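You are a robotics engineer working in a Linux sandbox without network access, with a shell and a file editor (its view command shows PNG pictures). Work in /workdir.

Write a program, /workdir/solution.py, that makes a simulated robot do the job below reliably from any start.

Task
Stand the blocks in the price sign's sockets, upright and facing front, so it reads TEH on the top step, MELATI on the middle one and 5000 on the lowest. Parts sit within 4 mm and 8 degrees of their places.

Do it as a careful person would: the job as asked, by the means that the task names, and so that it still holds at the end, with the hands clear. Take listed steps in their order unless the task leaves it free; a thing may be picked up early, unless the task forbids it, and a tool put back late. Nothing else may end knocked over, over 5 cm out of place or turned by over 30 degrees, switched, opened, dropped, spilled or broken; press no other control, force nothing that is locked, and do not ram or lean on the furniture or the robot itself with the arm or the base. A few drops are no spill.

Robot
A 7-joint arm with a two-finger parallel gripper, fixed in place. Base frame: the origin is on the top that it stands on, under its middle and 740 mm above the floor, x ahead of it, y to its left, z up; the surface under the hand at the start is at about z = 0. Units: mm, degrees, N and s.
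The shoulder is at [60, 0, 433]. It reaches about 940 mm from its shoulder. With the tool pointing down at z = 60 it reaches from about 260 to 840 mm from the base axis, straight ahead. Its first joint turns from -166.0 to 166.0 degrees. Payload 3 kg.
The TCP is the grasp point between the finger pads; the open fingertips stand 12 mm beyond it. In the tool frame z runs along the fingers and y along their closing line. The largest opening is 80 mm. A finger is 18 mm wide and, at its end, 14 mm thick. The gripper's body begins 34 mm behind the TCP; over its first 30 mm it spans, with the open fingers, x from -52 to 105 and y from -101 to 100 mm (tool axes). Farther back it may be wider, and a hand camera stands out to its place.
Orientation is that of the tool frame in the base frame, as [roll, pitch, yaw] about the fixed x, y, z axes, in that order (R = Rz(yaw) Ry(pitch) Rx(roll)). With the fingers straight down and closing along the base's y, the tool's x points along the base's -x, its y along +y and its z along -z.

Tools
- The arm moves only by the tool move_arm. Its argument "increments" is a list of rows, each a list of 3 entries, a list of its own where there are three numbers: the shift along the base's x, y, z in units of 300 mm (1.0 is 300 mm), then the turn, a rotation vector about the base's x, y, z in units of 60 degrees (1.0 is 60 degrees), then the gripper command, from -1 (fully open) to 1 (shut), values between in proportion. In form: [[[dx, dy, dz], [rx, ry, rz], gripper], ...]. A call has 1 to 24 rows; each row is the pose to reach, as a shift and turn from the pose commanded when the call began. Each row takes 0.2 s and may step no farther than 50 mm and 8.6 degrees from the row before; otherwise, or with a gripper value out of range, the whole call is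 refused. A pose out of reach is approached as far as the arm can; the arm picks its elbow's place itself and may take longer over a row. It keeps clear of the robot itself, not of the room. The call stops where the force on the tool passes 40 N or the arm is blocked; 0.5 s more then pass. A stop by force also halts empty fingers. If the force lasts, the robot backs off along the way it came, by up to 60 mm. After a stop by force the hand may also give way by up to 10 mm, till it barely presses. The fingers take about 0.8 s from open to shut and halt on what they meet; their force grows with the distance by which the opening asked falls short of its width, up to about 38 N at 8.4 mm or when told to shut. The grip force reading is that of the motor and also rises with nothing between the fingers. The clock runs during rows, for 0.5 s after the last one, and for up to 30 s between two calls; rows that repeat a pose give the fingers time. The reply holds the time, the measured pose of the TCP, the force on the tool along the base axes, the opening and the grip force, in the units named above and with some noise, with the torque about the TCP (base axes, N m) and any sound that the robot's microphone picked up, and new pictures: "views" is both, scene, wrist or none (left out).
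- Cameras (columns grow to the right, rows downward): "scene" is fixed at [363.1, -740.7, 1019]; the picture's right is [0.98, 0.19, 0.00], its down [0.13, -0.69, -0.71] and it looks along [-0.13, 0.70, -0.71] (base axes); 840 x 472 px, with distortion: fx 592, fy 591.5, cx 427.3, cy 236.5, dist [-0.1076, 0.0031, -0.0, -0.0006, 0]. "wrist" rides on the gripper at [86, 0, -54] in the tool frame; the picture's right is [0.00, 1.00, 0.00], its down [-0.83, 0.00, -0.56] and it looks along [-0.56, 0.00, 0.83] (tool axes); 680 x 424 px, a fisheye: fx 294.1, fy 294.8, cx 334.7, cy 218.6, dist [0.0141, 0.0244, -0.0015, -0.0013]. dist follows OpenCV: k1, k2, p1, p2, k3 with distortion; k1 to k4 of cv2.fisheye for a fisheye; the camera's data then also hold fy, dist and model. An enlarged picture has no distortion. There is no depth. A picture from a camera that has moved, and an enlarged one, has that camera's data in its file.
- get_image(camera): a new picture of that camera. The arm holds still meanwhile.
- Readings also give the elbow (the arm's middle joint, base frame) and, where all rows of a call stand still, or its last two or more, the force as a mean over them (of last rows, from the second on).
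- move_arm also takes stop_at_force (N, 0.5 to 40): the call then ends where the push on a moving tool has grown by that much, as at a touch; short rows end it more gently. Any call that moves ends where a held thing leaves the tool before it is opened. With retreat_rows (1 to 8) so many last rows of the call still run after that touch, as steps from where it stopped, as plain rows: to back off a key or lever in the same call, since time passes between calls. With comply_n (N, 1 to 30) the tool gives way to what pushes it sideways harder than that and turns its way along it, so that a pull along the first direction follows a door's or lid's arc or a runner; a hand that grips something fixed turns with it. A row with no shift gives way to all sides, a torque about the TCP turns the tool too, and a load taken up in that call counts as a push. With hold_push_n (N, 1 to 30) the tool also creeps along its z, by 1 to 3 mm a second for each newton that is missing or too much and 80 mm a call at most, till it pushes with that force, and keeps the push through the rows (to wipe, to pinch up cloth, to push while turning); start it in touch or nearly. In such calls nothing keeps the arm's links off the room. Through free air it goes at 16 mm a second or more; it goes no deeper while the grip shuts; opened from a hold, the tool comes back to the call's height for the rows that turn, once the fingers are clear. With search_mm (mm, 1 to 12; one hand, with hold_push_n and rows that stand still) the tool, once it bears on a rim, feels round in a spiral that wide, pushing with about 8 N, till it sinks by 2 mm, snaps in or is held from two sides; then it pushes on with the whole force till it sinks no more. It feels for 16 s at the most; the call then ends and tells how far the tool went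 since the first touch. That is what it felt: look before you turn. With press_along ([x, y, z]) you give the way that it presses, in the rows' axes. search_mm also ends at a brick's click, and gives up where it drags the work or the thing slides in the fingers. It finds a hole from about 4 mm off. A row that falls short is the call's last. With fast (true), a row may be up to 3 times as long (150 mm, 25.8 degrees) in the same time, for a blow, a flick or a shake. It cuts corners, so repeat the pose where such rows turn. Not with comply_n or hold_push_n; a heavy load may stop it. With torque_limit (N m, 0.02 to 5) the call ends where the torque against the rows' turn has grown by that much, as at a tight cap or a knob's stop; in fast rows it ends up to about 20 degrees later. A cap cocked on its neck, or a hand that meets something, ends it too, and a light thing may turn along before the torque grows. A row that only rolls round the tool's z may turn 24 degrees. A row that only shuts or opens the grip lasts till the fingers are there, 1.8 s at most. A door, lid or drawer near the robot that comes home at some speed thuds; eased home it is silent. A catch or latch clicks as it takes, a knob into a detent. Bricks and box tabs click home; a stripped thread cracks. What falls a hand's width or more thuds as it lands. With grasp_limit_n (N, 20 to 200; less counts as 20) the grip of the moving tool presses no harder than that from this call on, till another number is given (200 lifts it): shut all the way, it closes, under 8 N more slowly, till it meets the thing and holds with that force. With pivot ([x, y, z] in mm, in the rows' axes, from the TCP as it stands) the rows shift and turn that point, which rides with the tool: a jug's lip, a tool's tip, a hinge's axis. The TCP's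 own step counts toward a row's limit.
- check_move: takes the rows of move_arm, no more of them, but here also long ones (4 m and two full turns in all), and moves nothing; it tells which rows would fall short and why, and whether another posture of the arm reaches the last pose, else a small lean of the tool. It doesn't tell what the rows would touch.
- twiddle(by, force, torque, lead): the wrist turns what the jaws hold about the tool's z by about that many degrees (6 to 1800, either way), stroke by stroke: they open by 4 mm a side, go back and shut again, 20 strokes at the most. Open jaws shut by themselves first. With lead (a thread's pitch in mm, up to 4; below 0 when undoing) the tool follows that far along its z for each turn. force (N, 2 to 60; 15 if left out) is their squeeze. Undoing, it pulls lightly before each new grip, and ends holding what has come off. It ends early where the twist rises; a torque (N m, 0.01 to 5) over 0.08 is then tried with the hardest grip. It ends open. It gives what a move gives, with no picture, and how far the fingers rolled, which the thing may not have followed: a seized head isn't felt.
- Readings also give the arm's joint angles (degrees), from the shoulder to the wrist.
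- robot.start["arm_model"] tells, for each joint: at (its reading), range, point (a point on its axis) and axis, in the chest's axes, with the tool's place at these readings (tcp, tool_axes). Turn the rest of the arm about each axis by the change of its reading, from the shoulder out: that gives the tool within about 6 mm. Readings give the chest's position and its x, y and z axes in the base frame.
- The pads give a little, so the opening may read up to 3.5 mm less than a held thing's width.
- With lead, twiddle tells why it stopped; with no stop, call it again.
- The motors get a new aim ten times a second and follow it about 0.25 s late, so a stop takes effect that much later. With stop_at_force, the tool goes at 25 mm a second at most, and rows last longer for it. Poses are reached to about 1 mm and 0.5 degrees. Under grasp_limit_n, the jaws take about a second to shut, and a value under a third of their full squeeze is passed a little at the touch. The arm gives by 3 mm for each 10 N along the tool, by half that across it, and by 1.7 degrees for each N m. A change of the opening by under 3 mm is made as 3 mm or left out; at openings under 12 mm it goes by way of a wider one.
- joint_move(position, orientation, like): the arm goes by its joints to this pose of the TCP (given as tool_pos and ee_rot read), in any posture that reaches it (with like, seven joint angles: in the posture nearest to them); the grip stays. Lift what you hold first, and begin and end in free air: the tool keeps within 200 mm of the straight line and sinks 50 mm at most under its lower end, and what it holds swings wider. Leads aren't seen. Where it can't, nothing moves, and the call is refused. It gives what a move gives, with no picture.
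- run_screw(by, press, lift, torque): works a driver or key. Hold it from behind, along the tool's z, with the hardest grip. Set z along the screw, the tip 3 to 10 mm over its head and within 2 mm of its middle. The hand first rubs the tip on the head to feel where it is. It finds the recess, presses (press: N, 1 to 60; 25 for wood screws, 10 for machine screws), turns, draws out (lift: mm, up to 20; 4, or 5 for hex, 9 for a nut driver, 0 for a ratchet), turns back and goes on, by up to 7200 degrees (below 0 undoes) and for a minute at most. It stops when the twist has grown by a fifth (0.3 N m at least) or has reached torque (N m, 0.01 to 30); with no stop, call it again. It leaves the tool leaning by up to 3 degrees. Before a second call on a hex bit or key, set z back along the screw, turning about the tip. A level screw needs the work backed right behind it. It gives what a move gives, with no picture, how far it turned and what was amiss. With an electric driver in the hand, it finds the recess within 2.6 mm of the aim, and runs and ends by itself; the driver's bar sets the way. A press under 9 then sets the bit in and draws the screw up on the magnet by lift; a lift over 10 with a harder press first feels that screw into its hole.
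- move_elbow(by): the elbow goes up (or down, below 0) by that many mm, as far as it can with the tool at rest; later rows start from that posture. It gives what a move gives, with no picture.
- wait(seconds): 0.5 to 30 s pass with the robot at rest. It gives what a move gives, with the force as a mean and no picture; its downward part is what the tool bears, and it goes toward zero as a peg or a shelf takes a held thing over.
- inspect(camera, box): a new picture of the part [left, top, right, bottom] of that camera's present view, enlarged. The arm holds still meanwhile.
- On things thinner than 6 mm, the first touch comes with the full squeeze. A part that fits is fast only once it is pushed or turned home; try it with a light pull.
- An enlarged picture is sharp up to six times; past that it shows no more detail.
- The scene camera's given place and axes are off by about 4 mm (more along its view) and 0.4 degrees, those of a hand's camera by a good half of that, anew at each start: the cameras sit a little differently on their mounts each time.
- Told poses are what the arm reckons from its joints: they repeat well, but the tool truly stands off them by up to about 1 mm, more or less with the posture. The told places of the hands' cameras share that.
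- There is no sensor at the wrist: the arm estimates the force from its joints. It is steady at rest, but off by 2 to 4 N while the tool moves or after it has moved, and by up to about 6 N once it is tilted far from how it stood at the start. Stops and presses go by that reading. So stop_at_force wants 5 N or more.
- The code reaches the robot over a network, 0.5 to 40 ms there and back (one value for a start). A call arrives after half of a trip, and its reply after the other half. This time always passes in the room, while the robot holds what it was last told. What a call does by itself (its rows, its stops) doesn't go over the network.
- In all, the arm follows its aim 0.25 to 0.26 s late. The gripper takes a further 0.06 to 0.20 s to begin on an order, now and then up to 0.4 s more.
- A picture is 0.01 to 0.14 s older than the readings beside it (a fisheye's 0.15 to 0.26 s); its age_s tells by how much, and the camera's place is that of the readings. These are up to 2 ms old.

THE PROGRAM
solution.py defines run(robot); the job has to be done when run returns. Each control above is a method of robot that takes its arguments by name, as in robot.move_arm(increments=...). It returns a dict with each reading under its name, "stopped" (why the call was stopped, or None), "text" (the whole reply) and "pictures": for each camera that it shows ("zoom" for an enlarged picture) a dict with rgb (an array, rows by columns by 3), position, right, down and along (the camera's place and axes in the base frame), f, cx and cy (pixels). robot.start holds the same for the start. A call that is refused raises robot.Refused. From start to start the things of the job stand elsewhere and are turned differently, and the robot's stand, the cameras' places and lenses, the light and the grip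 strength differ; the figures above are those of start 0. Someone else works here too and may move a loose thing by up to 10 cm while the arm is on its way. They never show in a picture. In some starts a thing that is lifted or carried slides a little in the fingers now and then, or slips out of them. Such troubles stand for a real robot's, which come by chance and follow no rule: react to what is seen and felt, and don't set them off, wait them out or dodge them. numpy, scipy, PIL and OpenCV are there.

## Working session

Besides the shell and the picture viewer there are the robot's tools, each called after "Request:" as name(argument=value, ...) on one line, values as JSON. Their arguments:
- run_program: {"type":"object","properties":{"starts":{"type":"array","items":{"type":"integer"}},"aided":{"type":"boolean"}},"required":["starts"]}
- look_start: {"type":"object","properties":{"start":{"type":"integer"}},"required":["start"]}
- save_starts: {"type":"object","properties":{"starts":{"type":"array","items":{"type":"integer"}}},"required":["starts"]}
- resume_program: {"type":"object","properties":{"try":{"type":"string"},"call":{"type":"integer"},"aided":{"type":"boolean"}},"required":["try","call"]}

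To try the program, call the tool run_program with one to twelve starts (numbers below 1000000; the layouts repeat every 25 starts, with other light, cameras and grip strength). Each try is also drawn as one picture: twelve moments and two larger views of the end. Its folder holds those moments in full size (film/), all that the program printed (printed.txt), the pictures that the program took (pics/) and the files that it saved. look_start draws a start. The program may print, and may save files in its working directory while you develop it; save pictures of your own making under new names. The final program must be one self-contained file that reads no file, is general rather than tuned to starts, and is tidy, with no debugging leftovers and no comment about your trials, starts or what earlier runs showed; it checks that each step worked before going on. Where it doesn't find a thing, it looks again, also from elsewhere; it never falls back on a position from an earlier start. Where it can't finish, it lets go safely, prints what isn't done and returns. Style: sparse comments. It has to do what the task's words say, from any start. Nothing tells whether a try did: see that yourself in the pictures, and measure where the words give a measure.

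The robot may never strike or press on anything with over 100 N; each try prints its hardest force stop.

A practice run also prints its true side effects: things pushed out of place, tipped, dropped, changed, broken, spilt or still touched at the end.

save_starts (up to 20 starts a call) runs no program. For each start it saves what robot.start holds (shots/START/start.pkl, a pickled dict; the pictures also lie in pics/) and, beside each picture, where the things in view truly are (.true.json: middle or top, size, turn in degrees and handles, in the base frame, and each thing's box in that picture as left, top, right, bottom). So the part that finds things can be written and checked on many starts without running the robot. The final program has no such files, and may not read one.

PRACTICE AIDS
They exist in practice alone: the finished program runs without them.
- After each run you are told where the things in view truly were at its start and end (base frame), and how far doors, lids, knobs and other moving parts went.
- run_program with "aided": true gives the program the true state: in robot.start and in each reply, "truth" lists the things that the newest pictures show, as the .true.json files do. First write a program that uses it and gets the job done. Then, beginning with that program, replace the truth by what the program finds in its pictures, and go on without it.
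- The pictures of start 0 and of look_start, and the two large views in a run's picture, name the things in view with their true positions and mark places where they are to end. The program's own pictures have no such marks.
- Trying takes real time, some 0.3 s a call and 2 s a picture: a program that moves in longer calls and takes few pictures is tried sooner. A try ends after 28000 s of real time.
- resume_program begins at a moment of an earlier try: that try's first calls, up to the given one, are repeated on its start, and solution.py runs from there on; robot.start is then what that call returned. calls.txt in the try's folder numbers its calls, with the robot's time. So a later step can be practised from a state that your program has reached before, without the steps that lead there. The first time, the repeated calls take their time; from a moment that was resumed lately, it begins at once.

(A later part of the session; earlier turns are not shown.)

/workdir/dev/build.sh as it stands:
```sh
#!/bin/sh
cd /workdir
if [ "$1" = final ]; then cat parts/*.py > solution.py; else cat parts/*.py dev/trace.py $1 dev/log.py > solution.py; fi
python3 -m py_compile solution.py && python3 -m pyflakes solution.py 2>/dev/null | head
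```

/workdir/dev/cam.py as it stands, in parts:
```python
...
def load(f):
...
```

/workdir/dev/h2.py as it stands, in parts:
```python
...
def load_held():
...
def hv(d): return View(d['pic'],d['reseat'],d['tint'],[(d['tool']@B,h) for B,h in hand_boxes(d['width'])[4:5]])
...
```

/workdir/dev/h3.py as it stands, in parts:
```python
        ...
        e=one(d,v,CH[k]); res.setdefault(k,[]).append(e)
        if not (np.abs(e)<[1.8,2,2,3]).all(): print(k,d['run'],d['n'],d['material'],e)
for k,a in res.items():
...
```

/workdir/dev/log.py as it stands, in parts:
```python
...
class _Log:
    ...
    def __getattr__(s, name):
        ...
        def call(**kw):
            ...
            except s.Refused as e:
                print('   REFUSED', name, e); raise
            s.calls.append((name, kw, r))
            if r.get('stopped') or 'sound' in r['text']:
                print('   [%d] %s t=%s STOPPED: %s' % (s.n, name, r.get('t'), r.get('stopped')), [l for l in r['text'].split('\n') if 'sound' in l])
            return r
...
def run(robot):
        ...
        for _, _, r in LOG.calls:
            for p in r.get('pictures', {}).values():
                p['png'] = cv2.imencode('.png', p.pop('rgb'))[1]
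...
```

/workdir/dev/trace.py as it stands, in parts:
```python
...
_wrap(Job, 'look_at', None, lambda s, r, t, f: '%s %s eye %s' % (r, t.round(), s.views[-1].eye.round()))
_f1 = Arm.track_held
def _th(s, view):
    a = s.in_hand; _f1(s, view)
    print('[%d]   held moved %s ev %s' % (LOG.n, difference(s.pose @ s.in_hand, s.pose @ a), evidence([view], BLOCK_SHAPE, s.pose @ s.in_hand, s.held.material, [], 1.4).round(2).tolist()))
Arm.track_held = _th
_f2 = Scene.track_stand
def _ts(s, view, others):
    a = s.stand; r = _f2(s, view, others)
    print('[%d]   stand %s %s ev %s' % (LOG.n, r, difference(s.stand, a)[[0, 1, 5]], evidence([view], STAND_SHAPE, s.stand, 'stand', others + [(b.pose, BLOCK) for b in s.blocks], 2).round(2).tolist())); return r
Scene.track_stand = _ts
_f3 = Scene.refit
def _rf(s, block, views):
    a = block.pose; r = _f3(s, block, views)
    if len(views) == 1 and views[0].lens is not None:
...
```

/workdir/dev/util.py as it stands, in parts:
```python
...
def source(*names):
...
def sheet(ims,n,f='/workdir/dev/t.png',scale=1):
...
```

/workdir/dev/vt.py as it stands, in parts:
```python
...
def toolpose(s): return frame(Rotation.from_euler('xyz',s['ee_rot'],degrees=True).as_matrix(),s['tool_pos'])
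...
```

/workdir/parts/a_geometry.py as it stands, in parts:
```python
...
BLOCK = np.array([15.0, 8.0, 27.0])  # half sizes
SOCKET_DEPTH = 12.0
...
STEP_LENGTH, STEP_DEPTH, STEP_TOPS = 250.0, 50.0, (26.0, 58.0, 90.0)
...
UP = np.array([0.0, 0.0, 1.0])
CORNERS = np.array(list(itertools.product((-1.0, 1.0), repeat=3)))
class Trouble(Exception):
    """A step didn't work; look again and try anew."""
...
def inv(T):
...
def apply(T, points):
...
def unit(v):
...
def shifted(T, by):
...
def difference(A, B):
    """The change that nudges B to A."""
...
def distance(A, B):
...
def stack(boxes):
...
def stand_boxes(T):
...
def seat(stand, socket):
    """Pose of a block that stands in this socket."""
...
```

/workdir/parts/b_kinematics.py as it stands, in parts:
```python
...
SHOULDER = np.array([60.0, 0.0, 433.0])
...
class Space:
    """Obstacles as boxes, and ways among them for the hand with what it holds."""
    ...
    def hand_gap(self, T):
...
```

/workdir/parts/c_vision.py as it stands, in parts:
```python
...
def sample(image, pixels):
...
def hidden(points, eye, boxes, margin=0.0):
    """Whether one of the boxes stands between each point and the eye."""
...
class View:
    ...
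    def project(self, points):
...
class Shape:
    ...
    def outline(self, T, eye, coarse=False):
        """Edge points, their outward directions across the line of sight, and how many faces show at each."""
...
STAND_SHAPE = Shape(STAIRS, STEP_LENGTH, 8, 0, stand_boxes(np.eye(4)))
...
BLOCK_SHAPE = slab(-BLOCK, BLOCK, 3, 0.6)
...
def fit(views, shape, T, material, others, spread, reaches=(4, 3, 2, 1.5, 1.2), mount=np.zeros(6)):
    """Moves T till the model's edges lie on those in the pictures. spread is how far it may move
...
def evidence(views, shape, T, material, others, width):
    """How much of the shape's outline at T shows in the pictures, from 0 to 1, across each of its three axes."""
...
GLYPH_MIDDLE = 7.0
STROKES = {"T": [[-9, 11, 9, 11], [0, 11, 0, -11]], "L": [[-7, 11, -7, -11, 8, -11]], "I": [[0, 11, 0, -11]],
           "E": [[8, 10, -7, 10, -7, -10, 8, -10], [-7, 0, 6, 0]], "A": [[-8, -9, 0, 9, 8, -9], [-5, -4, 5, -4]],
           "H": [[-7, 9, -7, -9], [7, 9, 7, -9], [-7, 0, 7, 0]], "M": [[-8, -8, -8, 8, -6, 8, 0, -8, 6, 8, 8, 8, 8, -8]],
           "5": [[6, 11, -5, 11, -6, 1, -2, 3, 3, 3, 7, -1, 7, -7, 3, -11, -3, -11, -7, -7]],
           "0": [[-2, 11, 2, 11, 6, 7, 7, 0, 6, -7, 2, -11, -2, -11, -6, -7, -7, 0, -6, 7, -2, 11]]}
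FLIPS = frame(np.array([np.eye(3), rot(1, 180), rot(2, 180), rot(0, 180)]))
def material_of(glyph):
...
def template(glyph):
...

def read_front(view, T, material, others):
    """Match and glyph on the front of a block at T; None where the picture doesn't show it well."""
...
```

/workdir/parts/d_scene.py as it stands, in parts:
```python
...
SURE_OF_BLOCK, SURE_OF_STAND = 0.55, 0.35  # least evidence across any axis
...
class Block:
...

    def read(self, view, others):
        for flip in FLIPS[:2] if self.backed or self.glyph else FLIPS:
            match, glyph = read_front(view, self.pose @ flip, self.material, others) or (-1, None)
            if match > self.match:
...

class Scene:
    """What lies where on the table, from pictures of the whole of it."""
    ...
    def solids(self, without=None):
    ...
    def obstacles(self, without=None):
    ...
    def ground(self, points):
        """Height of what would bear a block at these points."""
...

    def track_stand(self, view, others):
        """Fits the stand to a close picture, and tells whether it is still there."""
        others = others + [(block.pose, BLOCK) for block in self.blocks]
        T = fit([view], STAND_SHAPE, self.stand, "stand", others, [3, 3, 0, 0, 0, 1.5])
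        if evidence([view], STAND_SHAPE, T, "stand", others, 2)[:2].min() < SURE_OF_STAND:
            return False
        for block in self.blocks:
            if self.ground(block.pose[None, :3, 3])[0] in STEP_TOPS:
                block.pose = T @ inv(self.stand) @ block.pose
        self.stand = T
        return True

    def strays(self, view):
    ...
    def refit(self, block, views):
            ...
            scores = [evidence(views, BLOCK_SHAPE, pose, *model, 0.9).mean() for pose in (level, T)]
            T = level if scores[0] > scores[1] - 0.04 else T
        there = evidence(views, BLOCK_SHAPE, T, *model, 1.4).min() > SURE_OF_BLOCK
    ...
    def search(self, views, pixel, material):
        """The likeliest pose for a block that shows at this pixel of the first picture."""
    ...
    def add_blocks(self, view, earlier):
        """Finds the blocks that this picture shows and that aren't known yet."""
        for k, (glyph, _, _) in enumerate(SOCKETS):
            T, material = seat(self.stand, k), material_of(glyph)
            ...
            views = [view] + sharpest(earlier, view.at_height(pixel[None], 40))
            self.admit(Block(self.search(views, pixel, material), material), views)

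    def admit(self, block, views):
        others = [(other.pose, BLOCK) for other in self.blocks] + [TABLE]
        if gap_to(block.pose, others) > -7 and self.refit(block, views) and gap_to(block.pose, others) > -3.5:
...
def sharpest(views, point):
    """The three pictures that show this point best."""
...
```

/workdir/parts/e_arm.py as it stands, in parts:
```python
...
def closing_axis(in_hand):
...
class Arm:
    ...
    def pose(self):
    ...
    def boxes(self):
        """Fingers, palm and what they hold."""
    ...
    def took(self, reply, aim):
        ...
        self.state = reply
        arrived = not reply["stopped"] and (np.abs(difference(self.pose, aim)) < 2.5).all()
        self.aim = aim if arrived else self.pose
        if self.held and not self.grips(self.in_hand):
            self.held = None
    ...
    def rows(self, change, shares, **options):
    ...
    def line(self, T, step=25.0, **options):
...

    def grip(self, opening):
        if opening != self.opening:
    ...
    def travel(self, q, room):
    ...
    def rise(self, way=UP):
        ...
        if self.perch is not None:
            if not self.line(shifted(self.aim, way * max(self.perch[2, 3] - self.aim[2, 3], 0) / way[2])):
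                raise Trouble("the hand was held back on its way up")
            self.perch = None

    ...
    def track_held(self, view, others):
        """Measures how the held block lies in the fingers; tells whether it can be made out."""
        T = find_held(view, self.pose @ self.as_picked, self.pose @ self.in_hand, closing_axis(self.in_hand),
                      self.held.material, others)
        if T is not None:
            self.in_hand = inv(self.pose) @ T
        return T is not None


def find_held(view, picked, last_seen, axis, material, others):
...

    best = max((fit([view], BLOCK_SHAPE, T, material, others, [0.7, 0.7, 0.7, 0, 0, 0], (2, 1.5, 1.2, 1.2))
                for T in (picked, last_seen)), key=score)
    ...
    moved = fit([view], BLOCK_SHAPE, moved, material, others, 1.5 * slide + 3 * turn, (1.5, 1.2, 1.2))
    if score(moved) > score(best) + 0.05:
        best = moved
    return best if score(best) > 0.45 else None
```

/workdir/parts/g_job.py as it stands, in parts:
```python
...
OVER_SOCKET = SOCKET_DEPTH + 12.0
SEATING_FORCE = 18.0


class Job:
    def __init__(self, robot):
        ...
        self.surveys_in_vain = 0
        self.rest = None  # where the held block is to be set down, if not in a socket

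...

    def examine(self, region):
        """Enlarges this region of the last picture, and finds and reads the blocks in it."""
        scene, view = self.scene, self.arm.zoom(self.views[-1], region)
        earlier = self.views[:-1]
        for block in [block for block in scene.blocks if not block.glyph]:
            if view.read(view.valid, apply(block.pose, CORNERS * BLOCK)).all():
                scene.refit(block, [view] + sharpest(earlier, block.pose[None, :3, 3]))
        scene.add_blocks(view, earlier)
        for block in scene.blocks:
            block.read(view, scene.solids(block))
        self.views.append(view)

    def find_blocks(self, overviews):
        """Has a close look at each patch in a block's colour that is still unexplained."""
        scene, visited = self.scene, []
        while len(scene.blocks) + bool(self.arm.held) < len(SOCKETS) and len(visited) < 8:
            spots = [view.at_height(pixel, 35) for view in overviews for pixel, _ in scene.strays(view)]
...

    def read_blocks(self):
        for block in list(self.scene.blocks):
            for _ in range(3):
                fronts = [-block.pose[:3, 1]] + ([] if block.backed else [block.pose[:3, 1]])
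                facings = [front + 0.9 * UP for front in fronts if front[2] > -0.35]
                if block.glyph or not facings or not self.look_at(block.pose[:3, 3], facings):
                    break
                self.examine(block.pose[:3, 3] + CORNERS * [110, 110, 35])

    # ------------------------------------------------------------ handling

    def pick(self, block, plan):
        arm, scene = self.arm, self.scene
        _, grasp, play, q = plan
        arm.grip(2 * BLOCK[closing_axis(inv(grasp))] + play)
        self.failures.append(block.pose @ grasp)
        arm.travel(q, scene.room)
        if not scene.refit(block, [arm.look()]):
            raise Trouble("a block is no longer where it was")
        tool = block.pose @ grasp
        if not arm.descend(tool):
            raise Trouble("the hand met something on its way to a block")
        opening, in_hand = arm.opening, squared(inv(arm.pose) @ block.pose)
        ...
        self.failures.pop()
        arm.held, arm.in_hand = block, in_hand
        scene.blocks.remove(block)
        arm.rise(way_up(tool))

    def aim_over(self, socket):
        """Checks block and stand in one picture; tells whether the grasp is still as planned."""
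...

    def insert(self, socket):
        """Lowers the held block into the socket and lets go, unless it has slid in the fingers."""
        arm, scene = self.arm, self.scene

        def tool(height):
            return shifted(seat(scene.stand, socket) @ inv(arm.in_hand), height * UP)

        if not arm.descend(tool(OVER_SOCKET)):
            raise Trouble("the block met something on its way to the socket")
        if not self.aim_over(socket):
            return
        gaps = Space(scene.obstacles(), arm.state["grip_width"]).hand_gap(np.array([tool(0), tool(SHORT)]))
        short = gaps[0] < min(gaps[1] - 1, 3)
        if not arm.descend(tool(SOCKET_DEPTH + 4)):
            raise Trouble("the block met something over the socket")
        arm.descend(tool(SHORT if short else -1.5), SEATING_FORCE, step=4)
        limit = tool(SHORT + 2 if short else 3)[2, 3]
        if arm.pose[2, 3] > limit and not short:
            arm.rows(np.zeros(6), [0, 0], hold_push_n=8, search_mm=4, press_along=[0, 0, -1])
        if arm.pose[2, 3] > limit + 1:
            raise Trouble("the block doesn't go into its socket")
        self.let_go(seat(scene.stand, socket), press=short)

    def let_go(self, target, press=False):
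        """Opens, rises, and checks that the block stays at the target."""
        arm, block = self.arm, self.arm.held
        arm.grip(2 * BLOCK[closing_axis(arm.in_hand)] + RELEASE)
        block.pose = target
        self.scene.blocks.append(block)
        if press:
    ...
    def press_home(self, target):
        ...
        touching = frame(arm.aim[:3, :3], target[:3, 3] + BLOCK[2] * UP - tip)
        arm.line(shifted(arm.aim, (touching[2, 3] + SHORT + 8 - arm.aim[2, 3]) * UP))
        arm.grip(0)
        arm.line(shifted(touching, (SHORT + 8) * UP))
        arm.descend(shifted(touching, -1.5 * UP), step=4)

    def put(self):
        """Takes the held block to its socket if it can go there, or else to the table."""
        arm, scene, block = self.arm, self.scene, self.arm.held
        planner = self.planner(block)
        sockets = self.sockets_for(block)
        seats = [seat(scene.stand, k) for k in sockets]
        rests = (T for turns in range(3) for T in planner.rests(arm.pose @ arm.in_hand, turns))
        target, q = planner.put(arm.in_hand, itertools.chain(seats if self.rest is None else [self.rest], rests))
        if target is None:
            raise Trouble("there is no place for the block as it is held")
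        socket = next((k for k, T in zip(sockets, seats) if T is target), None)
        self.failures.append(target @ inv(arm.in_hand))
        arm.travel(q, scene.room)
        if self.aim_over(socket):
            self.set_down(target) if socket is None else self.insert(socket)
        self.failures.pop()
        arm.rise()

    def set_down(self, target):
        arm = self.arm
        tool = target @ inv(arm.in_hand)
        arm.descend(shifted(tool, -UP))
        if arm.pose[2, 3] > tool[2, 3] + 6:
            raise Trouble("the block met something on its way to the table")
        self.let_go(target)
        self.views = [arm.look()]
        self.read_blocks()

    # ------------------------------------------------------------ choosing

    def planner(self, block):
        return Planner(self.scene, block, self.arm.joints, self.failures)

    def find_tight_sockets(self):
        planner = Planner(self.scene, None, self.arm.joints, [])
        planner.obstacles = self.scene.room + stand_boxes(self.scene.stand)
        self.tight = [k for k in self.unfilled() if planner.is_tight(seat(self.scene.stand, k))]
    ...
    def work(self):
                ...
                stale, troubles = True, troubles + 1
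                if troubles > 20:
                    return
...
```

```bash
cd /workdir && python3 - <<'EOF'
import re
def sub(f,a,b):
    s=open('parts/'+f).read(); assert s.count(a)==1,(f,a,s.count(a)); open('parts/'+f,'w').write(s.replace(a,b))
# vision
s=open('parts/c_vision.py').read()
i=s.index('def read_front')
s=s[:i]+'''def front_points(T):
    x, z = np.meshgrid(np.linspace(-14, 14, 57), GLYPH_MIDDLE + np.linspace(17, -17, 69))
    return apply(T, np.stack([x, np.full_like(x, -BLOCK[1]), z], -1))


def front_detail(view, T, others):
    """Pixels per mm in which the front of a block at T shows; 0 where it is hidden or turned away."""
    way, probes = view.eye - T[:3, 3], front_points(T)[6:-6:4, 6:-6:4]
    shown = (view.read(view.valid, probes) > 0) & ~hidden(probes, view.eye, others)
    facing = -unit(way) @ T[:3, 1]
    return facing * view.f[0] / np.linalg.norm(way) if facing > 0.3 and shown.mean() > 0.9 else 0


def read_front(view, T, material, others):
    """Match and glyph on the front of a block at T: 0 for a blank face, -1 where it doesn't show well."""
    if front_detail(view, T, others) < 0.6:
        return -1, None
    ink = -np.log(sample(view.rgb, view.project(front_points(T)))[..., 1] + 10)
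    if ink[6:-6, 6:-6].std() < 0.1:
        return 0, None
    return max((cv2.matchTemplate(ink, template(glyph), cv2.TM_CCOEFF_NORMED).max(), glyph)
               for glyph in STROKES if material_of(glyph) == material)
'''
open('parts/c_vision.py','w').write(s)
sub('d_scene.py',"read_front(view, self.pose @ flip, self.material, others) or (-1, None)","read_front(view, self.pose @ flip, self.material, others)")
sub('d_scene.py','''    def read(self, view, others):
        for flip''','''    def fronts(self):
        """The poses that it may have as long as its glyph isn't known, upside down ones aside."""
        return [self.pose] if self.backed else [self.pose, self.pose @ FLIPS[2]]

    def read(self, view, others):
        for flip''')
sub('d_scene.py','''    def track_stand(self, view, others):
        """Fits the stand to a close picture, and tells whether it is still there."""
        others = others + [(block.pose, BLOCK) for block in self.blocks]
        T = fit([view], STAND_SHAPE, self.stand, "stand", others, [3, 3, 0, 0, 0, 1.5])
        if evidence([view], STAND_SHAPE, T, "stand", others, 2)[:2].min() < SURE_OF_STAND:
            return False
        for block in self.blocks:
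            if self.ground(block.pose[None, :3, 3])[0] in STEP_TOPS:
                block.pose = T @ inv(self.stand) @ block.pose
        self.stand = T
        return True
''','''    def check_stand(self, view, others, adopt):
        """Fits the stand to a close picture, which has to show it still there."""
        others = others + [(block.pose, BLOCK) for block in self.blocks]
        T = fit([view], STAND_SHAPE, self.stand, "stand", others, [3, 3, 0, 0, 0, 1.5])
        if evidence([view], STAND_SHAPE, T, "stand", others, 2)[:2].min() < SURE_OF_STAND:
            raise Trouble("the stand is no longer where it was")
        if adopt:
            for block in self.blocks:
                if self.ground(block.pose[None, :3, 3])[0] in STEP_TOPS:
                    block.pose = T @ inv(self.stand) @ block.pose
            self.stand = T
''')
sub('d_scene.py',"scores[1] - 0.04","scores[1] - 0.08")
sub('d_scene.py','''        """Finds the blocks that this picture shows and that aren't known yet."""
''','''        """Finds the blocks that this picture shows and that aren't read yet."""
        unread = [block for block in self.blocks
                  if not block.glyph and view.read(view.valid, apply(block.pose, CORNERS * BLOCK)).all()]
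        doubtful = [block for block in unread if not block.backed]
        self.blocks = [block for block in self.blocks if block not in doubtful]
''')
sub('d_scene.py','''            self.admit(Block(self.search(views, pixel, material), material), views)
''','''            self.admit(Block(self.search(views, pixel, material), material), views)
        for block in unread:
            (self.refit if block.backed else self.admit)(block, [view] + sharpest(earlier, block.pose[None, :3, 3]))
''')
# arm
sub('e_arm.py','''        arrived = not reply["stopped"] and (np.abs(difference(self.pose, aim)) < 2.5).all()
        self.aim = aim if arrived else self.pose
''','''        arrived = not reply["stopped"] and (np.abs(difference(self.pose, aim)) < 7).all()
        self.aim = aim if arrived else self.pose
''')
sub('e_arm.py','''    def grip(self, opening):''','''    def glide(self, T):
        """Goes straight through free air."""
        if not self.line(T):
            raise Trouble("the hand was held back")
        if distance(self.pose, T) > 2:
            self.aim = self.pose

    def feel_for_hole(self):
        self.rows(np.zeros(6), [0, 0], hold_push_n=8, search_mm=4, press_along=[0, 0, -1])
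        self.aim = self.pose

    def grip(self, opening):''')
sub('e_arm.py','''            if not self.line(shifted(self.aim, way * max(self.perch[2, 3] - self.aim[2, 3], 0) / way[2])):
                raise Trouble("the hand was held back on its way up")
''','''            self.glide(shifted(self.aim, way * max(self.perch[2, 3] - self.aim[2, 3], 0) / way[2]))
''')
sub('e_arm.py','''        """Measures how the held block lies in the fingers; tells whether it can be made out."""
        T = find_held(view, self.pose @ self.as_picked, self.pose @ self.in_hand, closing_axis(self.in_hand),
                      self.held.material, others)
        if T is not None:
            self.in_hand = inv(self.pose) @ T
        return T is not None
''','''        """Measures how the held block lies in the fingers; tells whether that is about as it was."""
        before = self.in_hand
        self.in_hand = inv(self.pose) @ find_held(view, self.pose @ self.as_picked, self.pose @ before,
                                                  closing_axis(before), self.held.material, others)
        return (np.abs(difference(self.in_hand, before)) < 3).all()
''')
sub('e_arm.py','''    if score(moved) > score(best) + 0.05:
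        best = moved
    return best if score(best) > 0.45 else None
''','''    return moved if score(moved) > max(score(best) + 0.12, 0.45) else best
''')
# job
s=open('parts/g_job.py').read()
a=s.index('    def examine(self'); b=s.index('    def find_blocks')
s=s[:a]+'''    def examine(self, region):
        """Enlarges this region of the last picture, and further where a block's face is still too small to read."""
        scene, wide, zoomed = self.scene, self.views[-1], []
        while region is not None:
            view = self.arm.zoom(wide, region)
            scene.add_blocks(view, [earlier for earlier in self.views if earlier is not wide])
            for block in scene.blocks:
                block.read(view, scene.solids(block))
            self.views.append(view)
            spots = [T[:3, 3] for block in scene.blocks if not block.glyph for T in block.fronts()
                     if front_detail(wide, T, scene.solids(block)) > 0.25]
            spots = [spot for spot in spots if all(np.linalg.norm(spot - seen) > 20 for seen in zoomed)]
            zoomed += spots[:1]
            region = spots[0] + 35 * CORNERS if spots else None

'''+s[b:]
a=s.index('    def read_blocks(self'); b=s.index('    # ------------------------------------------------------------ handling')
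s=s[:a]+'''    def read_blocks(self):
        """Looks at each unread block from up to three sides, from the robot's first."""
        visited = []
        while True:
            options = []
            for block in self.scene.blocks:
                spot = block.pose[:3, 3]
                visits = sum(np.linalg.norm(spot - seen) < 15 for seen in visited)
                fronts = [-T[:3, 1] for T in block.fronts() if T[2, 1] < 0.35]
                fronts.sort(key=lambda front: front @ (spot - SHOULDER))
                if not block.glyph and fronts and visits < 3:
                    options.append((spot, fronts[visits % len(fronts)]))
            if not options:
                return
            spot, front = options[0]
            visited.append(spot)
            if self.look_at(spot, [front + 0.9 * UP]):
                self.examine(spot + 45 * CORNERS)

'''+s[b:]
a=s.index('    def aim_over(self'); b=s.index('    def let_go(self')
s=s[:a]+'''    def insert(self, socket):
        """Lowers the held block into the socket and lets go, unless it has slid in the fingers."""
        arm, scene = self.arm, self.scene

        def tool(height):
            return shifted(seat(scene.stand, socket) @ inv(arm.in_hand), height * UP)

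        def height_left():
            return arm.pose[2, 3] - tool(0)[2, 3]

        for low in (False, True):  # the stand is measured best from above, the block against the stand
            if low and not arm.descend(tool(OVER_SOCKET)):
                raise Trouble("the block met something on its way to the socket")
            view = arm.look(between_fingers=True)
            unmoved = arm.track_held(view, scene.solids())
            scene.check_stand(view, arm.boxes(), adopt=not low)
            if not unmoved:
                return
        gaps = Space(scene.obstacles(), arm.state["grip_width"]).hand_gap(np.array([tool(0), tool(SHORT)]))
        short = gaps[0] < min(gaps[1] - 1, 3)
        arm.descend(tool(SOCKET_DEPTH + 5))
        arm.descend(tool(SHORT if short else -1.5), SEATING_FORCE, step=4)
        if (SHORT + 2 if short else 3.5) < height_left() < SOCKET_DEPTH + 4:
            arm.feel_for_hole()
        if height_left() > SHORT + 3:
            raise Trouble("the block doesn't go into its socket")
        self.let_go(seat(scene.stand, socket), press=height_left() > 2.5)

'''+s[b:]
open('parts/g_job.py','w').write(s)
sub('g_job.py','''        if not arm.descend(tool):
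            raise''','''        if not arm.descend(tool) or distance(arm.pose, tool) > 3:
            raise''')
sub('g_job.py',"        arm.held, arm.in_hand = block, in_hand\n","        arm.held, arm.in_hand, arm.as_picked, self.attempts = block, in_hand, in_hand, 0\n")
sub('g_job.py',"        self.rest = None  # where","        self.attempts = 0  # to get rid of the held block\n        self.rest = None  # where")
sub('g_job.py',"        arm.line(shifted(arm.aim, (touching","        arm.glide(shifted(arm.aim, (touching")
sub('g_job.py',"        arm.line(shifted(touching, (SHORT + 8) * UP))","        arm.glide(shifted(touching, (SHORT + 8) * UP))")
s=open('parts/g_job.py').read()
a=s.index('    def put(self'); b=s.index('    # ------------------------------------------------------------ choosing')
s=s[:a]+'''    def put(self):
        """Takes the held block to its socket if it can go there, or else to the table."""
        arm, scene, block = self.arm, self.scene, self.arm.held
        self.attempts += 1
        planner = self.planner(block)
        sockets = self.sockets_for(block) if self.attempts <= SOCKET_ATTEMPTS else []
        seats = [seat(scene.stand, k) for k in sockets]
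        rests = (T for turns in range(3) for T in planner.rests(arm.pose @ arm.in_hand, turns))
        target, q = planner.put(arm.in_hand, itertools.chain(seats if self.rest is None else [self.rest], rests))
        if target is None:
            raise Trouble("there is no place for the block as it is held")
        socket = next((k for k, T in zip(sockets, seats) if T is target), None)
        self.failures.append(target @ inv(arm.in_hand))
        arm.travel(q, scene.room)
        if socket is None:
            self.set_down(target)
        else:
            self.insert(socket)
        self.failures.pop()
        arm.rise()

    def set_down(self, target):
        """Sets the held block on the table, unless it has slid in the fingers; in the end, as it comes."""
        arm, insist = self.arm, self.attempts > SOCKET_ATTEMPTS + 1
        if not arm.track_held(arm.look(between_fingers=True), self.scene.solids()) and not insist:
            return
        tool = target @ inv(arm.in_hand)
        if arm.descend(shifted(tool, 3 * UP)):
            arm.descend(shifted(tool, -6 * UP), force=6, step=2)
        if arm.pose[2, 3] > tool[2, 3] + (40 if insist else 7):
            raise Trouble("the block met something on its way to the table")
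        self.let_go(target)
        self.views = [arm.look()]
        self.read_blocks()

'''+s[b:]
open('parts/g_job.py','w').write(s)
sub('g_job.py',"SEATING_FORCE = 18.0\n","SEATING_FORCE = 18.0\nSOCKET_ATTEMPTS = 4  # before a block is set down and gripped anew\nMOST_TROUBLES = 20\n")
sub('g_job.py',"troubles > 20","troubles > MOST_TROUBLES")
s=open('dev/trace.py').read()
a=s.index('_f1 = '); b=s.index('_f3 = ')
s=s[:a]+'''_f1 = Arm.track_held
def _th(s, view, others):
    r = _f1(s, view, others)
    print('[%d]   held %s vs picked %s ev %s' % (LOG.n, r, difference(s.in_hand, s.as_picked), evidence([view], BLOCK_SHAPE, s.pose @ s.in_hand, s.held.material, others, 1.4).round(2).tolist())); return r
Arm.track_held = _th
_f2 = Scene.check_stand
def _ts(s, view, others, adopt):
    a = s.stand
    try: _f2(s, view, others, adopt)
    finally: print('[%d]   stand %s ev %s' % (LOG.n, difference(s.stand, a)[[0, 1, 5]], evidence([view], STAND_SHAPE, s.stand, 'stand', others + [(b.pose, BLOCK) for b in s.blocks], 2).round(2).tolist()))
Scene.check_stand = _ts
MOST_TROUBLES = 4
'''+s[b:]
open('dev/trace.py','w').write(s)
s=open('dev/log.py').read()
s=s.replace("print('   REFUSED', name, e); raise","s.calls.append((name, kw, None)); print('   REFUSED', name, e); raise").replace("for p in r.get('pictures', {}).values():","for p in (r or {}).get('pictures', {}).values():").replace("r.get('stopped')), [l","(r.get('stopped') or '')[:60]), [l")
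open('dev/log.py','w').write(s)
EOF
dev/build.sh; cd dev; sed -i 's/    if F is None: return np.full(4,np.nan)\n//' h3.py; python3 h3.py none 1; python3 h3.py z3,z8,x3,x-6,r3,r-8,r20 4 | tail -40
```

```text
none 018 48 yellow [ 1.18  0.23 -2.62  0.71]
none 018 821 yellow [ 2.2   0.2  -0.2   0.88]
none 018 895 white [ 4.3   0.39 -4.34  2.75]
none 018 897 white [ 1.6   0.33 -3.68  1.22]
none 018 899 white [-0.1   0.31 -3.49  0.38]
none 018 950 white [ 2.4   0.54 -1.7   1.16]
none 46 74 yellow [ 1.88  0.21 -2.73 -1.4 ]
none 46 144 white [-0.49  0.46 -2.16 -1.46]
none ok 80/88 [-0.11  0.03 -0.49  0.06] [0.33 0.35 0.59 0.44]
22.164280891418457
z8 018 745 yellow [ 2.89 -0.01 -1.76 13.77]
x-6 018 745 yellow [ 4.44  0.08 -2.29 17.27]
r-8 018 745 yellow [ 8.86  0.17 -5.43 24.01]
x-6 018 821 yellow [ 2.75  0.34 -0.81  0.58]
r-8 018 821 yellow [ 2.54  0.36 -0.59  0.72]
z3 018 897 white [-0.08  0.4  -3.26  0.  ]
z8 018 897 white [ 1.84  0.37 -3.98  0.94]
x3 018 897 white [-0.52 -0.05 -3.09  0.38]
x-6 018 897 white [ 1.06  0.07 -3.53  0.99]
r3 018 897 white [ 1.66  0.31 -3.73  1.25]
r-8 018 897 white [ 1.6   0.12 -3.43  1.61]
r20 018 897 white [ 1.85  0.29 -3.74  1.96]
z3 018 971 white [ 0.23  0.34 -2.57 -0.  ]
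r3 33 126 white [-2.42 -0.01 -0.09 -3.  ]
r3 27 56 yellow [-2.43  0.05 -0.01 -3.  ]
z8 27 126 white [ 0.14 -0.26 -2.3  -0.83]
x-6 27 126 white [ 0.17 -0.04 -2.13 -0.28]
r3 27 126 white [-2.49 -0.21 -0.04 -3.  ]
r-8 27 126 white [ 0.09 -0.22 -2.12 -0.6 ]
r-8 46 57 yellow [ 0.23  0.73 -0.41  3.57]
x3 46 126 white [ 0.96  0.38 -2.75 -1.31]
z3 46 196 white [ 0.17  0.6  -2.7  -0.  ]
r3 34 56 yellow [-2.44 -0.02 -0.07 -3.  ]
z3 34 124 white [ 1.95 -0.14 -1.94  0.74]
x-6 34 124 white [ 1.99 -0.21 -2.03  0.56]
z8 34 193 white [ 1.84 -0.1  -0.71  1.33]
x-6 34 193 white [ 2.43  0.09 -2.85 -0.73]
r20 34 193 white [-0.09  0.12  2.2   3.18]
r-8 42 145 white [ 1.07 -0.56 -0.48  3.99]
r3 31 113 white [-2.47  0.07  0.02 -3.  ]
r-8 31 113 white [-1.26  0.05  0.88  3.2 ]
r3 31 183 white [-2.39 -0.01  0.01 -3.  ]
z3 ok 17/22 [ 0.16  0.03 -0.83  0.14] [0.63 0.3  0.7  0.89]
z8 ok 17/22 [ 0.27  0.08 -0.96  0.21] [0.65 0.31 0.59 0.87]
x3 ok 19/22 [-0.41  0.   -0.35  0.53] [0.72 0.23 0.87 0.9 ]
x-6 ok 16/22 [ 0.11  0.08 -1.16 -0.05] [0.63 0.26 0.55 0.79]
r3 ok 15/22 [-0.22  0.06 -0.44  0.54] [0.76 0.33 0.74 0.97]
r-8 ok 15/22 [ 0.5   0.04 -1.02  0.76] [0.73 0.27 0.62 0.99]
r20 ok 20/22 [-0.44  0.06 -0.63  0.08] [0.64 0.15 0.82 0.79]
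33.81955671310425
```

```bash
cd /workdir/dev && cat > t1.py <<'EOF'
from h2 import *
exec(source('e'))
D={(d['run'],d['n']):d for d in load_held()}
ims=[]
for key in (('018',48),('018',821),('018',895),('018',897),('018',950),('46',74)):
    d=D[key]; v=hv(d); T=d['tool']@d['picked']; others=stand_boxes(d['stand'])
    F=find_held(v,T,T,1,d['material'],others)
    k=4; im=cv2.resize(v.rgb[...,::-1].astype(np.uint8),None,fx=k,fy=k,interpolation=cv2.INTER_CUBIC)
    for P_,c in ((T,(0,255,0)),(F,(0,0,255))):
        p,a,f=BLOCK_SHAPE.outline(P_,v.eye)
        for u in v.project(p[f>0]): cv2.circle(im,tuple(np.rint((u+.5)*k-.5).astype(int).tolist()),2,c,-1)
    im=im[190*k:400*k,295*k:370*k].copy(); cv2.putText(im,str(key),(5,20),0,.6,(0,0,255),2); ims.append(im)
    print(key,[evidence([v],BLOCK_SHAPE,P_,d['material'],others,w).round(2) for w in (0.6,1.0) for P_ in (T,F)], d['reseat'][:3,3])
sheet(ims,6)
EOF
python3 t1.py
```

```text
('018', 48) [array([0.44, 0.74, 0.3 ]), array([0.96, 0.93, 0.96]), array([0.67, 0.9 , 0.42]), array([0.95, 1.  , 0.93])] [1.35 1.51 1.43]
('018', 821) [array([0.35, 0.76, 0.49]), array([0.88, 0.76, 0.86]), array([0.61, 0.81, 0.77]), array([0.91, 0.93, 0.87])] [1.32 1.28 1.83]
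('018', 895) [array([0.44, 0.57, 0.28]), array([0.65, 0.81, 0.75]), array([0.55, 0.8 , 0.33]), array([0.74, 0.85, 0.9 ])] [1.2  1.15 1.52]
('018', 897) [array([0.38, 0.69, 0.26]), array([0.77, 0.86, 0.91]), array([0.54, 0.85, 0.33]), array([0.82, 0.9 , 0.93])] [1.2  1.15 1.52]
('018', 950) [array([0.29, 0.47, 0.33]), array([0.67, 0.9 , 0.88]), array([0.57, 0.77, 0.78]), array([0.72, 0.93, 0.9 ])] [1.43 1.25 1.76]
('46', 74) [array([0.74, 0.54, 0.46]), array([0.89, 0.76, 0.8 ]), array([0.82, 0.74, 0.64]), array([0.92, 0.88, 0.85])] [ 2.02  1.15 -2.91]
```

View /workdir/dev/t.png

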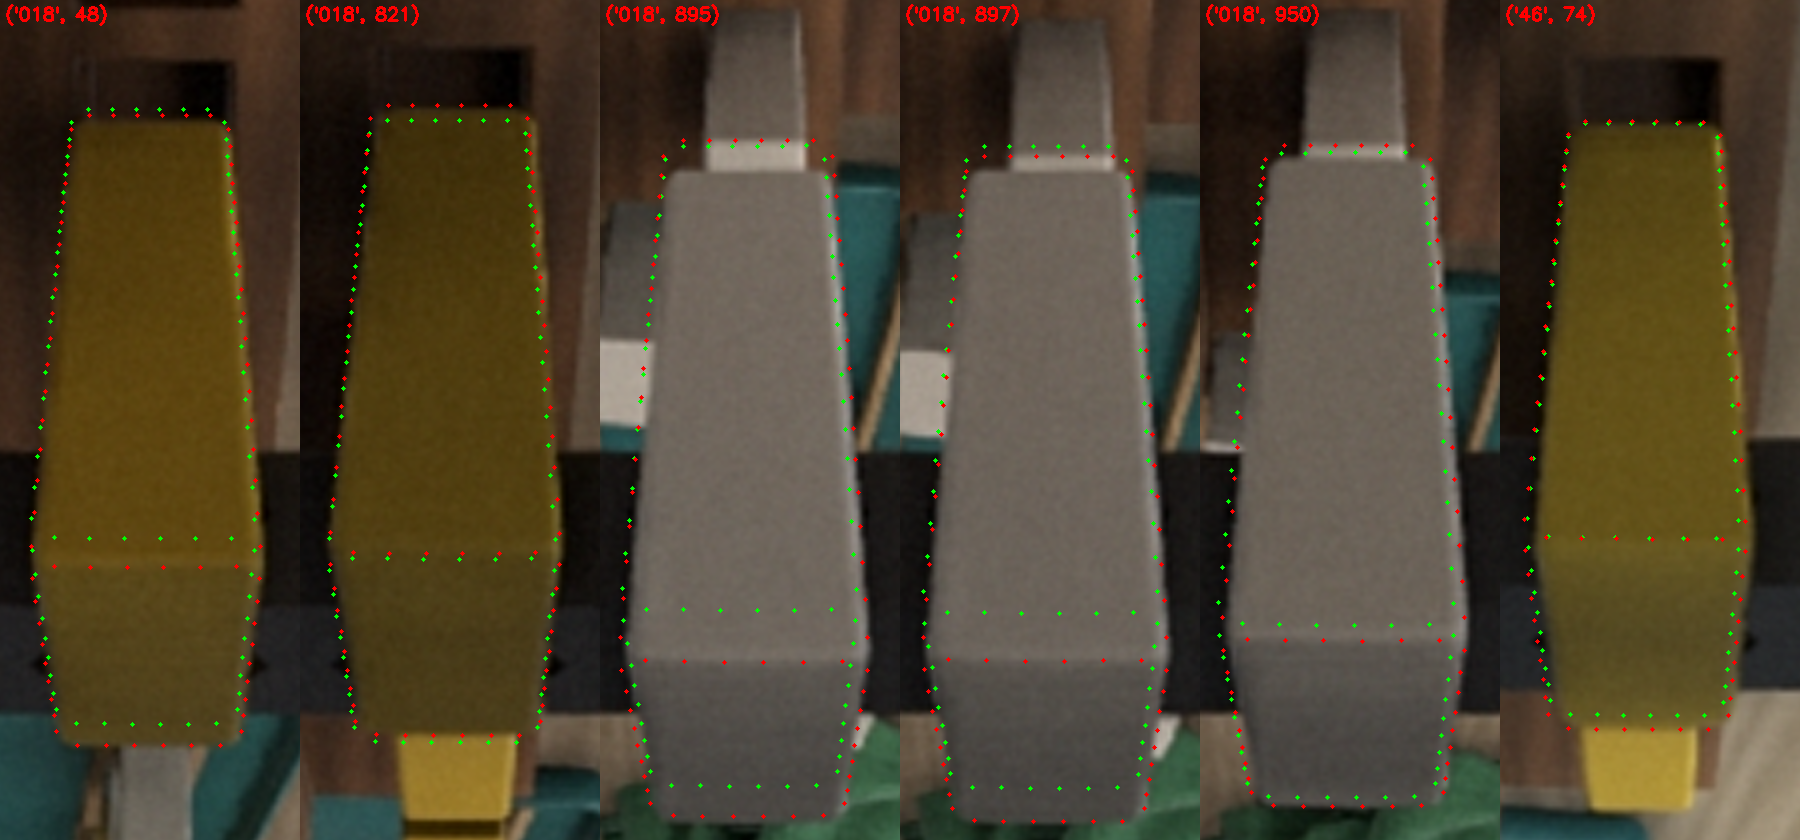

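```bash
cd /workdir/dev && cat > t2.py <<'EOF'
from h2 import *
exec(source('e'))
L=pickle.load(open(glob.glob('/workdir/runs/018*')[0]+'/log.pkl','rb'))
lay=pickle.load(open('layouts.pkl','rb'))[2]
B=np.array([t['centre'] for t in lay if 'block' in t['name']]); print(len(B))
D=[d for d in load_held() if d['run']=='018' and not (110<d['n']<740 or d['n']>982)]
for i,(n,kw,r) in enumerate(L):
    if n=='move_arm' and kw['increments']==[[[0,0,0],[0,0,0],1.0]] and 'views' not in kw and r['grip_width']>8:
        T=toolpose(r); b=B[np.linalg.norm(B-T[:3,3],axis=1).argmin()]
        print(i,'true in hand',apply(inv(T),b[None])[0],T[:3,3],T[:3,0].round(2))
for d in D:
    v=hv(d); T=d['tool']@d['picked']; F=find_held(v,T,T,closing_axis(d['picked']),d['material'],stand_boxes(d['stand']))
    G=fit([v],BLOCK_SHAPE,T,d['material'],[],[3,1,3,0,0,0],(3,2,1.5,1.2,1.2))
    print(d['n'],'picked',d['picked'][:3,3],'tracked',(inv(d['tool'])@F)[:3,3],'rot',difference(inv(d['tool'])@F,d['picked'])[4].round(1),'| no-rot fit',(inv(d['tool'])@G)[:3,3],'z',d['tool'][2,3].round())
EOF
python3 t2.py
```

```text
13
43 true in hand [ 0.19 -0.55 20.9 ] [765.8 278.5  51.9] [-0.78 -0.62 -0.  ]
104 true in hand [ 0.78 -0.41 21.7 ] [675.4 206.8  52.7] [-0.78 -0.63  0.  ]
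703 true in hand [-0.04 -0.07 21.1 ] [668.  309.   52.1] [-0.78 -0.63  0.  ]
762 true in hand [ 5.44 -0.15 20.66] [ 197.9 -178.1   51.6] [ 0.62 -0.6  -0.5 ]
776 true in hand [ 233.18 -110.63   17.91] [379.5 361.4  48.7] [ 0.7  -0.71  0.  ]
792 true in hand [ 0.96 -0.09 15.  ] [720.7 242.7  46. ] [-0.79 -0.62  0.  ]
852 true in hand [-0.1  -0.45 14.5 ] [621.7 273.3  45.5] [-0.78 -0.62  0.  ]
908 true in hand [-0.19 -0.6  15.1 ] [712.5 345.4  46.1] [-0.78 -0.63  0.  ]
924 true in hand [-3.17  0.58 15.89] [ 237.7 -127.4   46.1] [ 0.68  0.71 -0.17]
46 picked [ 0.04  0.   21.3 ] tracked [-0.84  0.27 19.63] rot 0.4 | no-rot fit [-1.05  0.45 19.73] z 204.0
48 picked [ 0.04  0.   21.3 ] tracked [ 0.88  0.23 18.68] rot 0.7 | no-rot fit [ 0.25  0.35 19.11] z 84.0
107 picked [-0.09  0.   20.3 ] tracked [-0.02  0.43 20.48] rot -0.0 | no-rot fit [-0.18  0.47 20.81] z 202.0
110 picked [-0.09  0.   20.3 ] tracked [-0.17  0.63 20.42] rot -0.0 | no-rot fit [-0.98  0.73 21.04] z 187.0
745 picked [ 0.28  0.   21.6 ] tracked [-0.98 -0.24 20.1 ] rot 0.9 | no-rot fit [-0.86 -0.27 20.87] z 204.0
747 picked [ 0.28  0.   21.6 ] tracked [-0.15  0.12 19.97] rot 1.0 | no-rot fit [ 0.58  0.14 19.96] z 85.0
805 picked [ 4.55  0.   21.06] tracked [ 4.25  0.05 20.8 ] rot -0.0 | no-rot fit [ 3.91  0.15 20.05] z 202.0
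819 picked [-0.31  0.   20.5 ] tracked [-0.27  0.44 20.57] rot 0.0 | no-rot fit [ 0.13  0.45 20.82] z 202.0
821 picked [-0.31  0.   20.5 ] tracked [ 1.47  0.2  20.3 ] rot 0.9 | no-rot fit [ 0.76  0.27 21.14] z 86.0
835 picked [ 0.27  0.   15.1 ] tracked [ 0.35  0.23 13.68] rot 0.9 | no-rot fit [ 0.39  0.36 13.77] z 197.0
837 picked [ 0.27  0.   15.1 ] tracked [ 0.14  0.36 14.03] rot 1.1 | no-rot fit [ 0.8   0.42 13.5 ] z 111.0
895 picked [-0.17  0.   15.7 ] tracked [ 2.83  0.39 11.36] rot 2.8 | no-rot fit [ 0.83  0.48 15.03] z 198.0
897 picked [-0.17  0.   15.7 ] tracked [ 0.86  0.33 12.02] rot 1.2 | no-rot fit [-0.53  0.45 12.45] z 194.0
899 picked [-0.17  0.   15.7 ] tracked [-0.45  0.31 12.21] rot 0.4 | no-rot fit [-0.2   0.39 12.15] z 109.0
950 picked [-0.67  0.   14.9 ] tracked [ 1.18  0.54 13.2 ] rot 1.2 | no-rot fit [-0.2   0.73 13.62] z 197.0
952 picked [-0.67  0.   14.9 ] tracked [-0.72  0.4  14.75] rot -0.0 | no-rot fit [-0.01  0.52 13.59] z 110.0
971 picked [-3.19  0.   16.  ] tracked [-3.4   0.23 14.33] rot 0.3 | no-rot fit [-3.29  0.4  14.33] z 197.0
973 picked [-3.19  0.   16.  ] tracked [-3.19  0.06 15.95] rot 0.0 | no-rot fit [-3.74  0.08 14.38] z 110.0
977 picked [-3.19  0.   16.  ] tracked [-3.34  0.24 14.42] rot 0.8 | no-rot fit [-3.87  0.3  14.76] z 195.0
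981 picked [-3.19  0.   16.  ] tracked [-3.4   0.17 14.58] rot 0.3 | no-rot fit [-3.59  0.17 14.76] z 179.0
```

```bash
cd /workdir && python3 - <<'EOF'
def sub(f,a,b):
    s=open('parts/'+f).read(); assert s.count(a)==1,(f,a,s.count(a)); open('parts/'+f,'w').write(s.replace(a,b))
sub('e_arm.py',"[0.7, 0.7, 0.7, 0, 0, 0], (2, 1.5, 1.2, 1.2))","[1.5, 1.5, 1.5, 0, 0, 0], (3, 2, 1.5, 1.2))")
sub('e_arm.py','''    return moved if score(moved) > max(score(best) + 0.12, 0.45) else best
''','''    if score(moved) > max(score(best) + 0.12, 0.45):
        best = moved
    shifts = apply(best, CORNERS * BLOCK) - apply(picked, CORNERS * BLOCK)
    return best if (np.abs(shifts) > [1.8, 1.8, 3.8]).any() else picked
''')
EOF
cd dev; sed -i 's/\[1.8,2,2,3\]/[2,2,3.9,3.5]/g' h3.py; python3 h3.py none 1; python3 h3.py z3,z8,x3,x-6,r3,r-8,r20 4 | tail -40
```

```text
none 018 895 white [ 3.84  0.51 -4.86  1.74]
none 018 897 white [ 1.91  0.5  -3.98  1.09]
none ok 86/88 [ 0.  0. -0. -0.] [0. 0. 0. 0.]
22.360424757003784
r3 018 971 white [-2.23  0.   -0.19 -3.  ]
x3 33 41 yellow [-3.  0.  0.  0.]
r3 33 41 yellow [-2.5   0.    0.01 -3.  ]
r3 33 126 white [-2.49  0.    0.01 -3.  ]
x3 27 56 yellow [-3.  0.  0. -0.]
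x-6 27 56 yellow [ 6.  0. -2. -0.]
r3 27 56 yellow [-2.52  0.   -0.04 -3.  ]
x3 27 126 white [-3.  0. -0.  0.]
r3 27 126 white [-2.55  0.   -0.02 -3.  ]
x3 27 195 white [-3.  0.  0. -0.]
r3 27 195 white [-2.52 -0.   -0.01 -3.  ]
x3 46 57 yellow [-3. -0.  0. -0.]
r3 46 57 yellow [-2.54  0.    0.02 -3.  ]
r-8 46 57 yellow [ 1.31  0.95 -0.21  8.67]
r3 46 126 white [-2.5  -0.    0.18 -3.  ]
x3 46 196 white [-3.  0.  0. -0.]
r3 46 196 white [-2.48  0.    0.13 -3.  ]
x3 34 56 yellow [-3.  0.  0. -0.]
r3 34 56 yellow [-2.51  0.    0.01 -3.  ]
z8 34 124 white [ 0. -0. -8. -0.]
x-6 34 124 white [ 2.04 -0.22 -2.06  0.58]
r-8 34 124 white [ 2.15 -0.3  -1.5   3.01]
z8 34 193 white [ 2.08 -0.14 -0.98  1.22]
x3 42 76 yellow [-3. -0. -0. -0.]
r3 42 76 yellow [-2.49 -0.   -0.02 -3.  ]
r3 42 145 white [-2.49  0.   -0.03 -3.  ]
r-8 42 145 white [ 1.45 -0.68 -0.59  5.33]
x3 31 113 white [-3. -0. -0. -0.]
r3 31 113 white [-2.54  0.    0.04 -3.  ]
r-8 31 113 white [ 0.88  0.07 -0.09  8.01]
x3 31 183 white [-3.  0.  0. -0.]
r3 31 183 white [-2.51  0.    0.03 -3.  ]
z3 ok 22/22 [-0.  0. -3. -0.] [0. 0. 0. 0.]
z8 ok 17/22 [ 0.14  0.1  -1.24  0.02] [0.49 0.42 0.61 0.72]
x3 ok 8/22 [ 0.01  0.   -0.31  0.96] [0.62 0.46 0.78 0.67]
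x-6 ok 19/22 [ 0.38  0.08 -1.52  0.02] [0.73 0.39 0.82 0.85]
r3 ok 6/22 [ 0.83 -0.03 -0.68  1.17] [0.93 0.28 1.45 0.74]
r-8 ok 17/22 [ 0.42  0.09 -1.2   0.82] [0.84 0.33 0.9  0.98]
r20 ok 22/22 [-0.24  0.13 -0.71  0.35] [0.95 0.37 0.99 1.07]
33.084166526794434
```

```bash
cd /workdir && dev/build.sh
```

```text
(no output)
```

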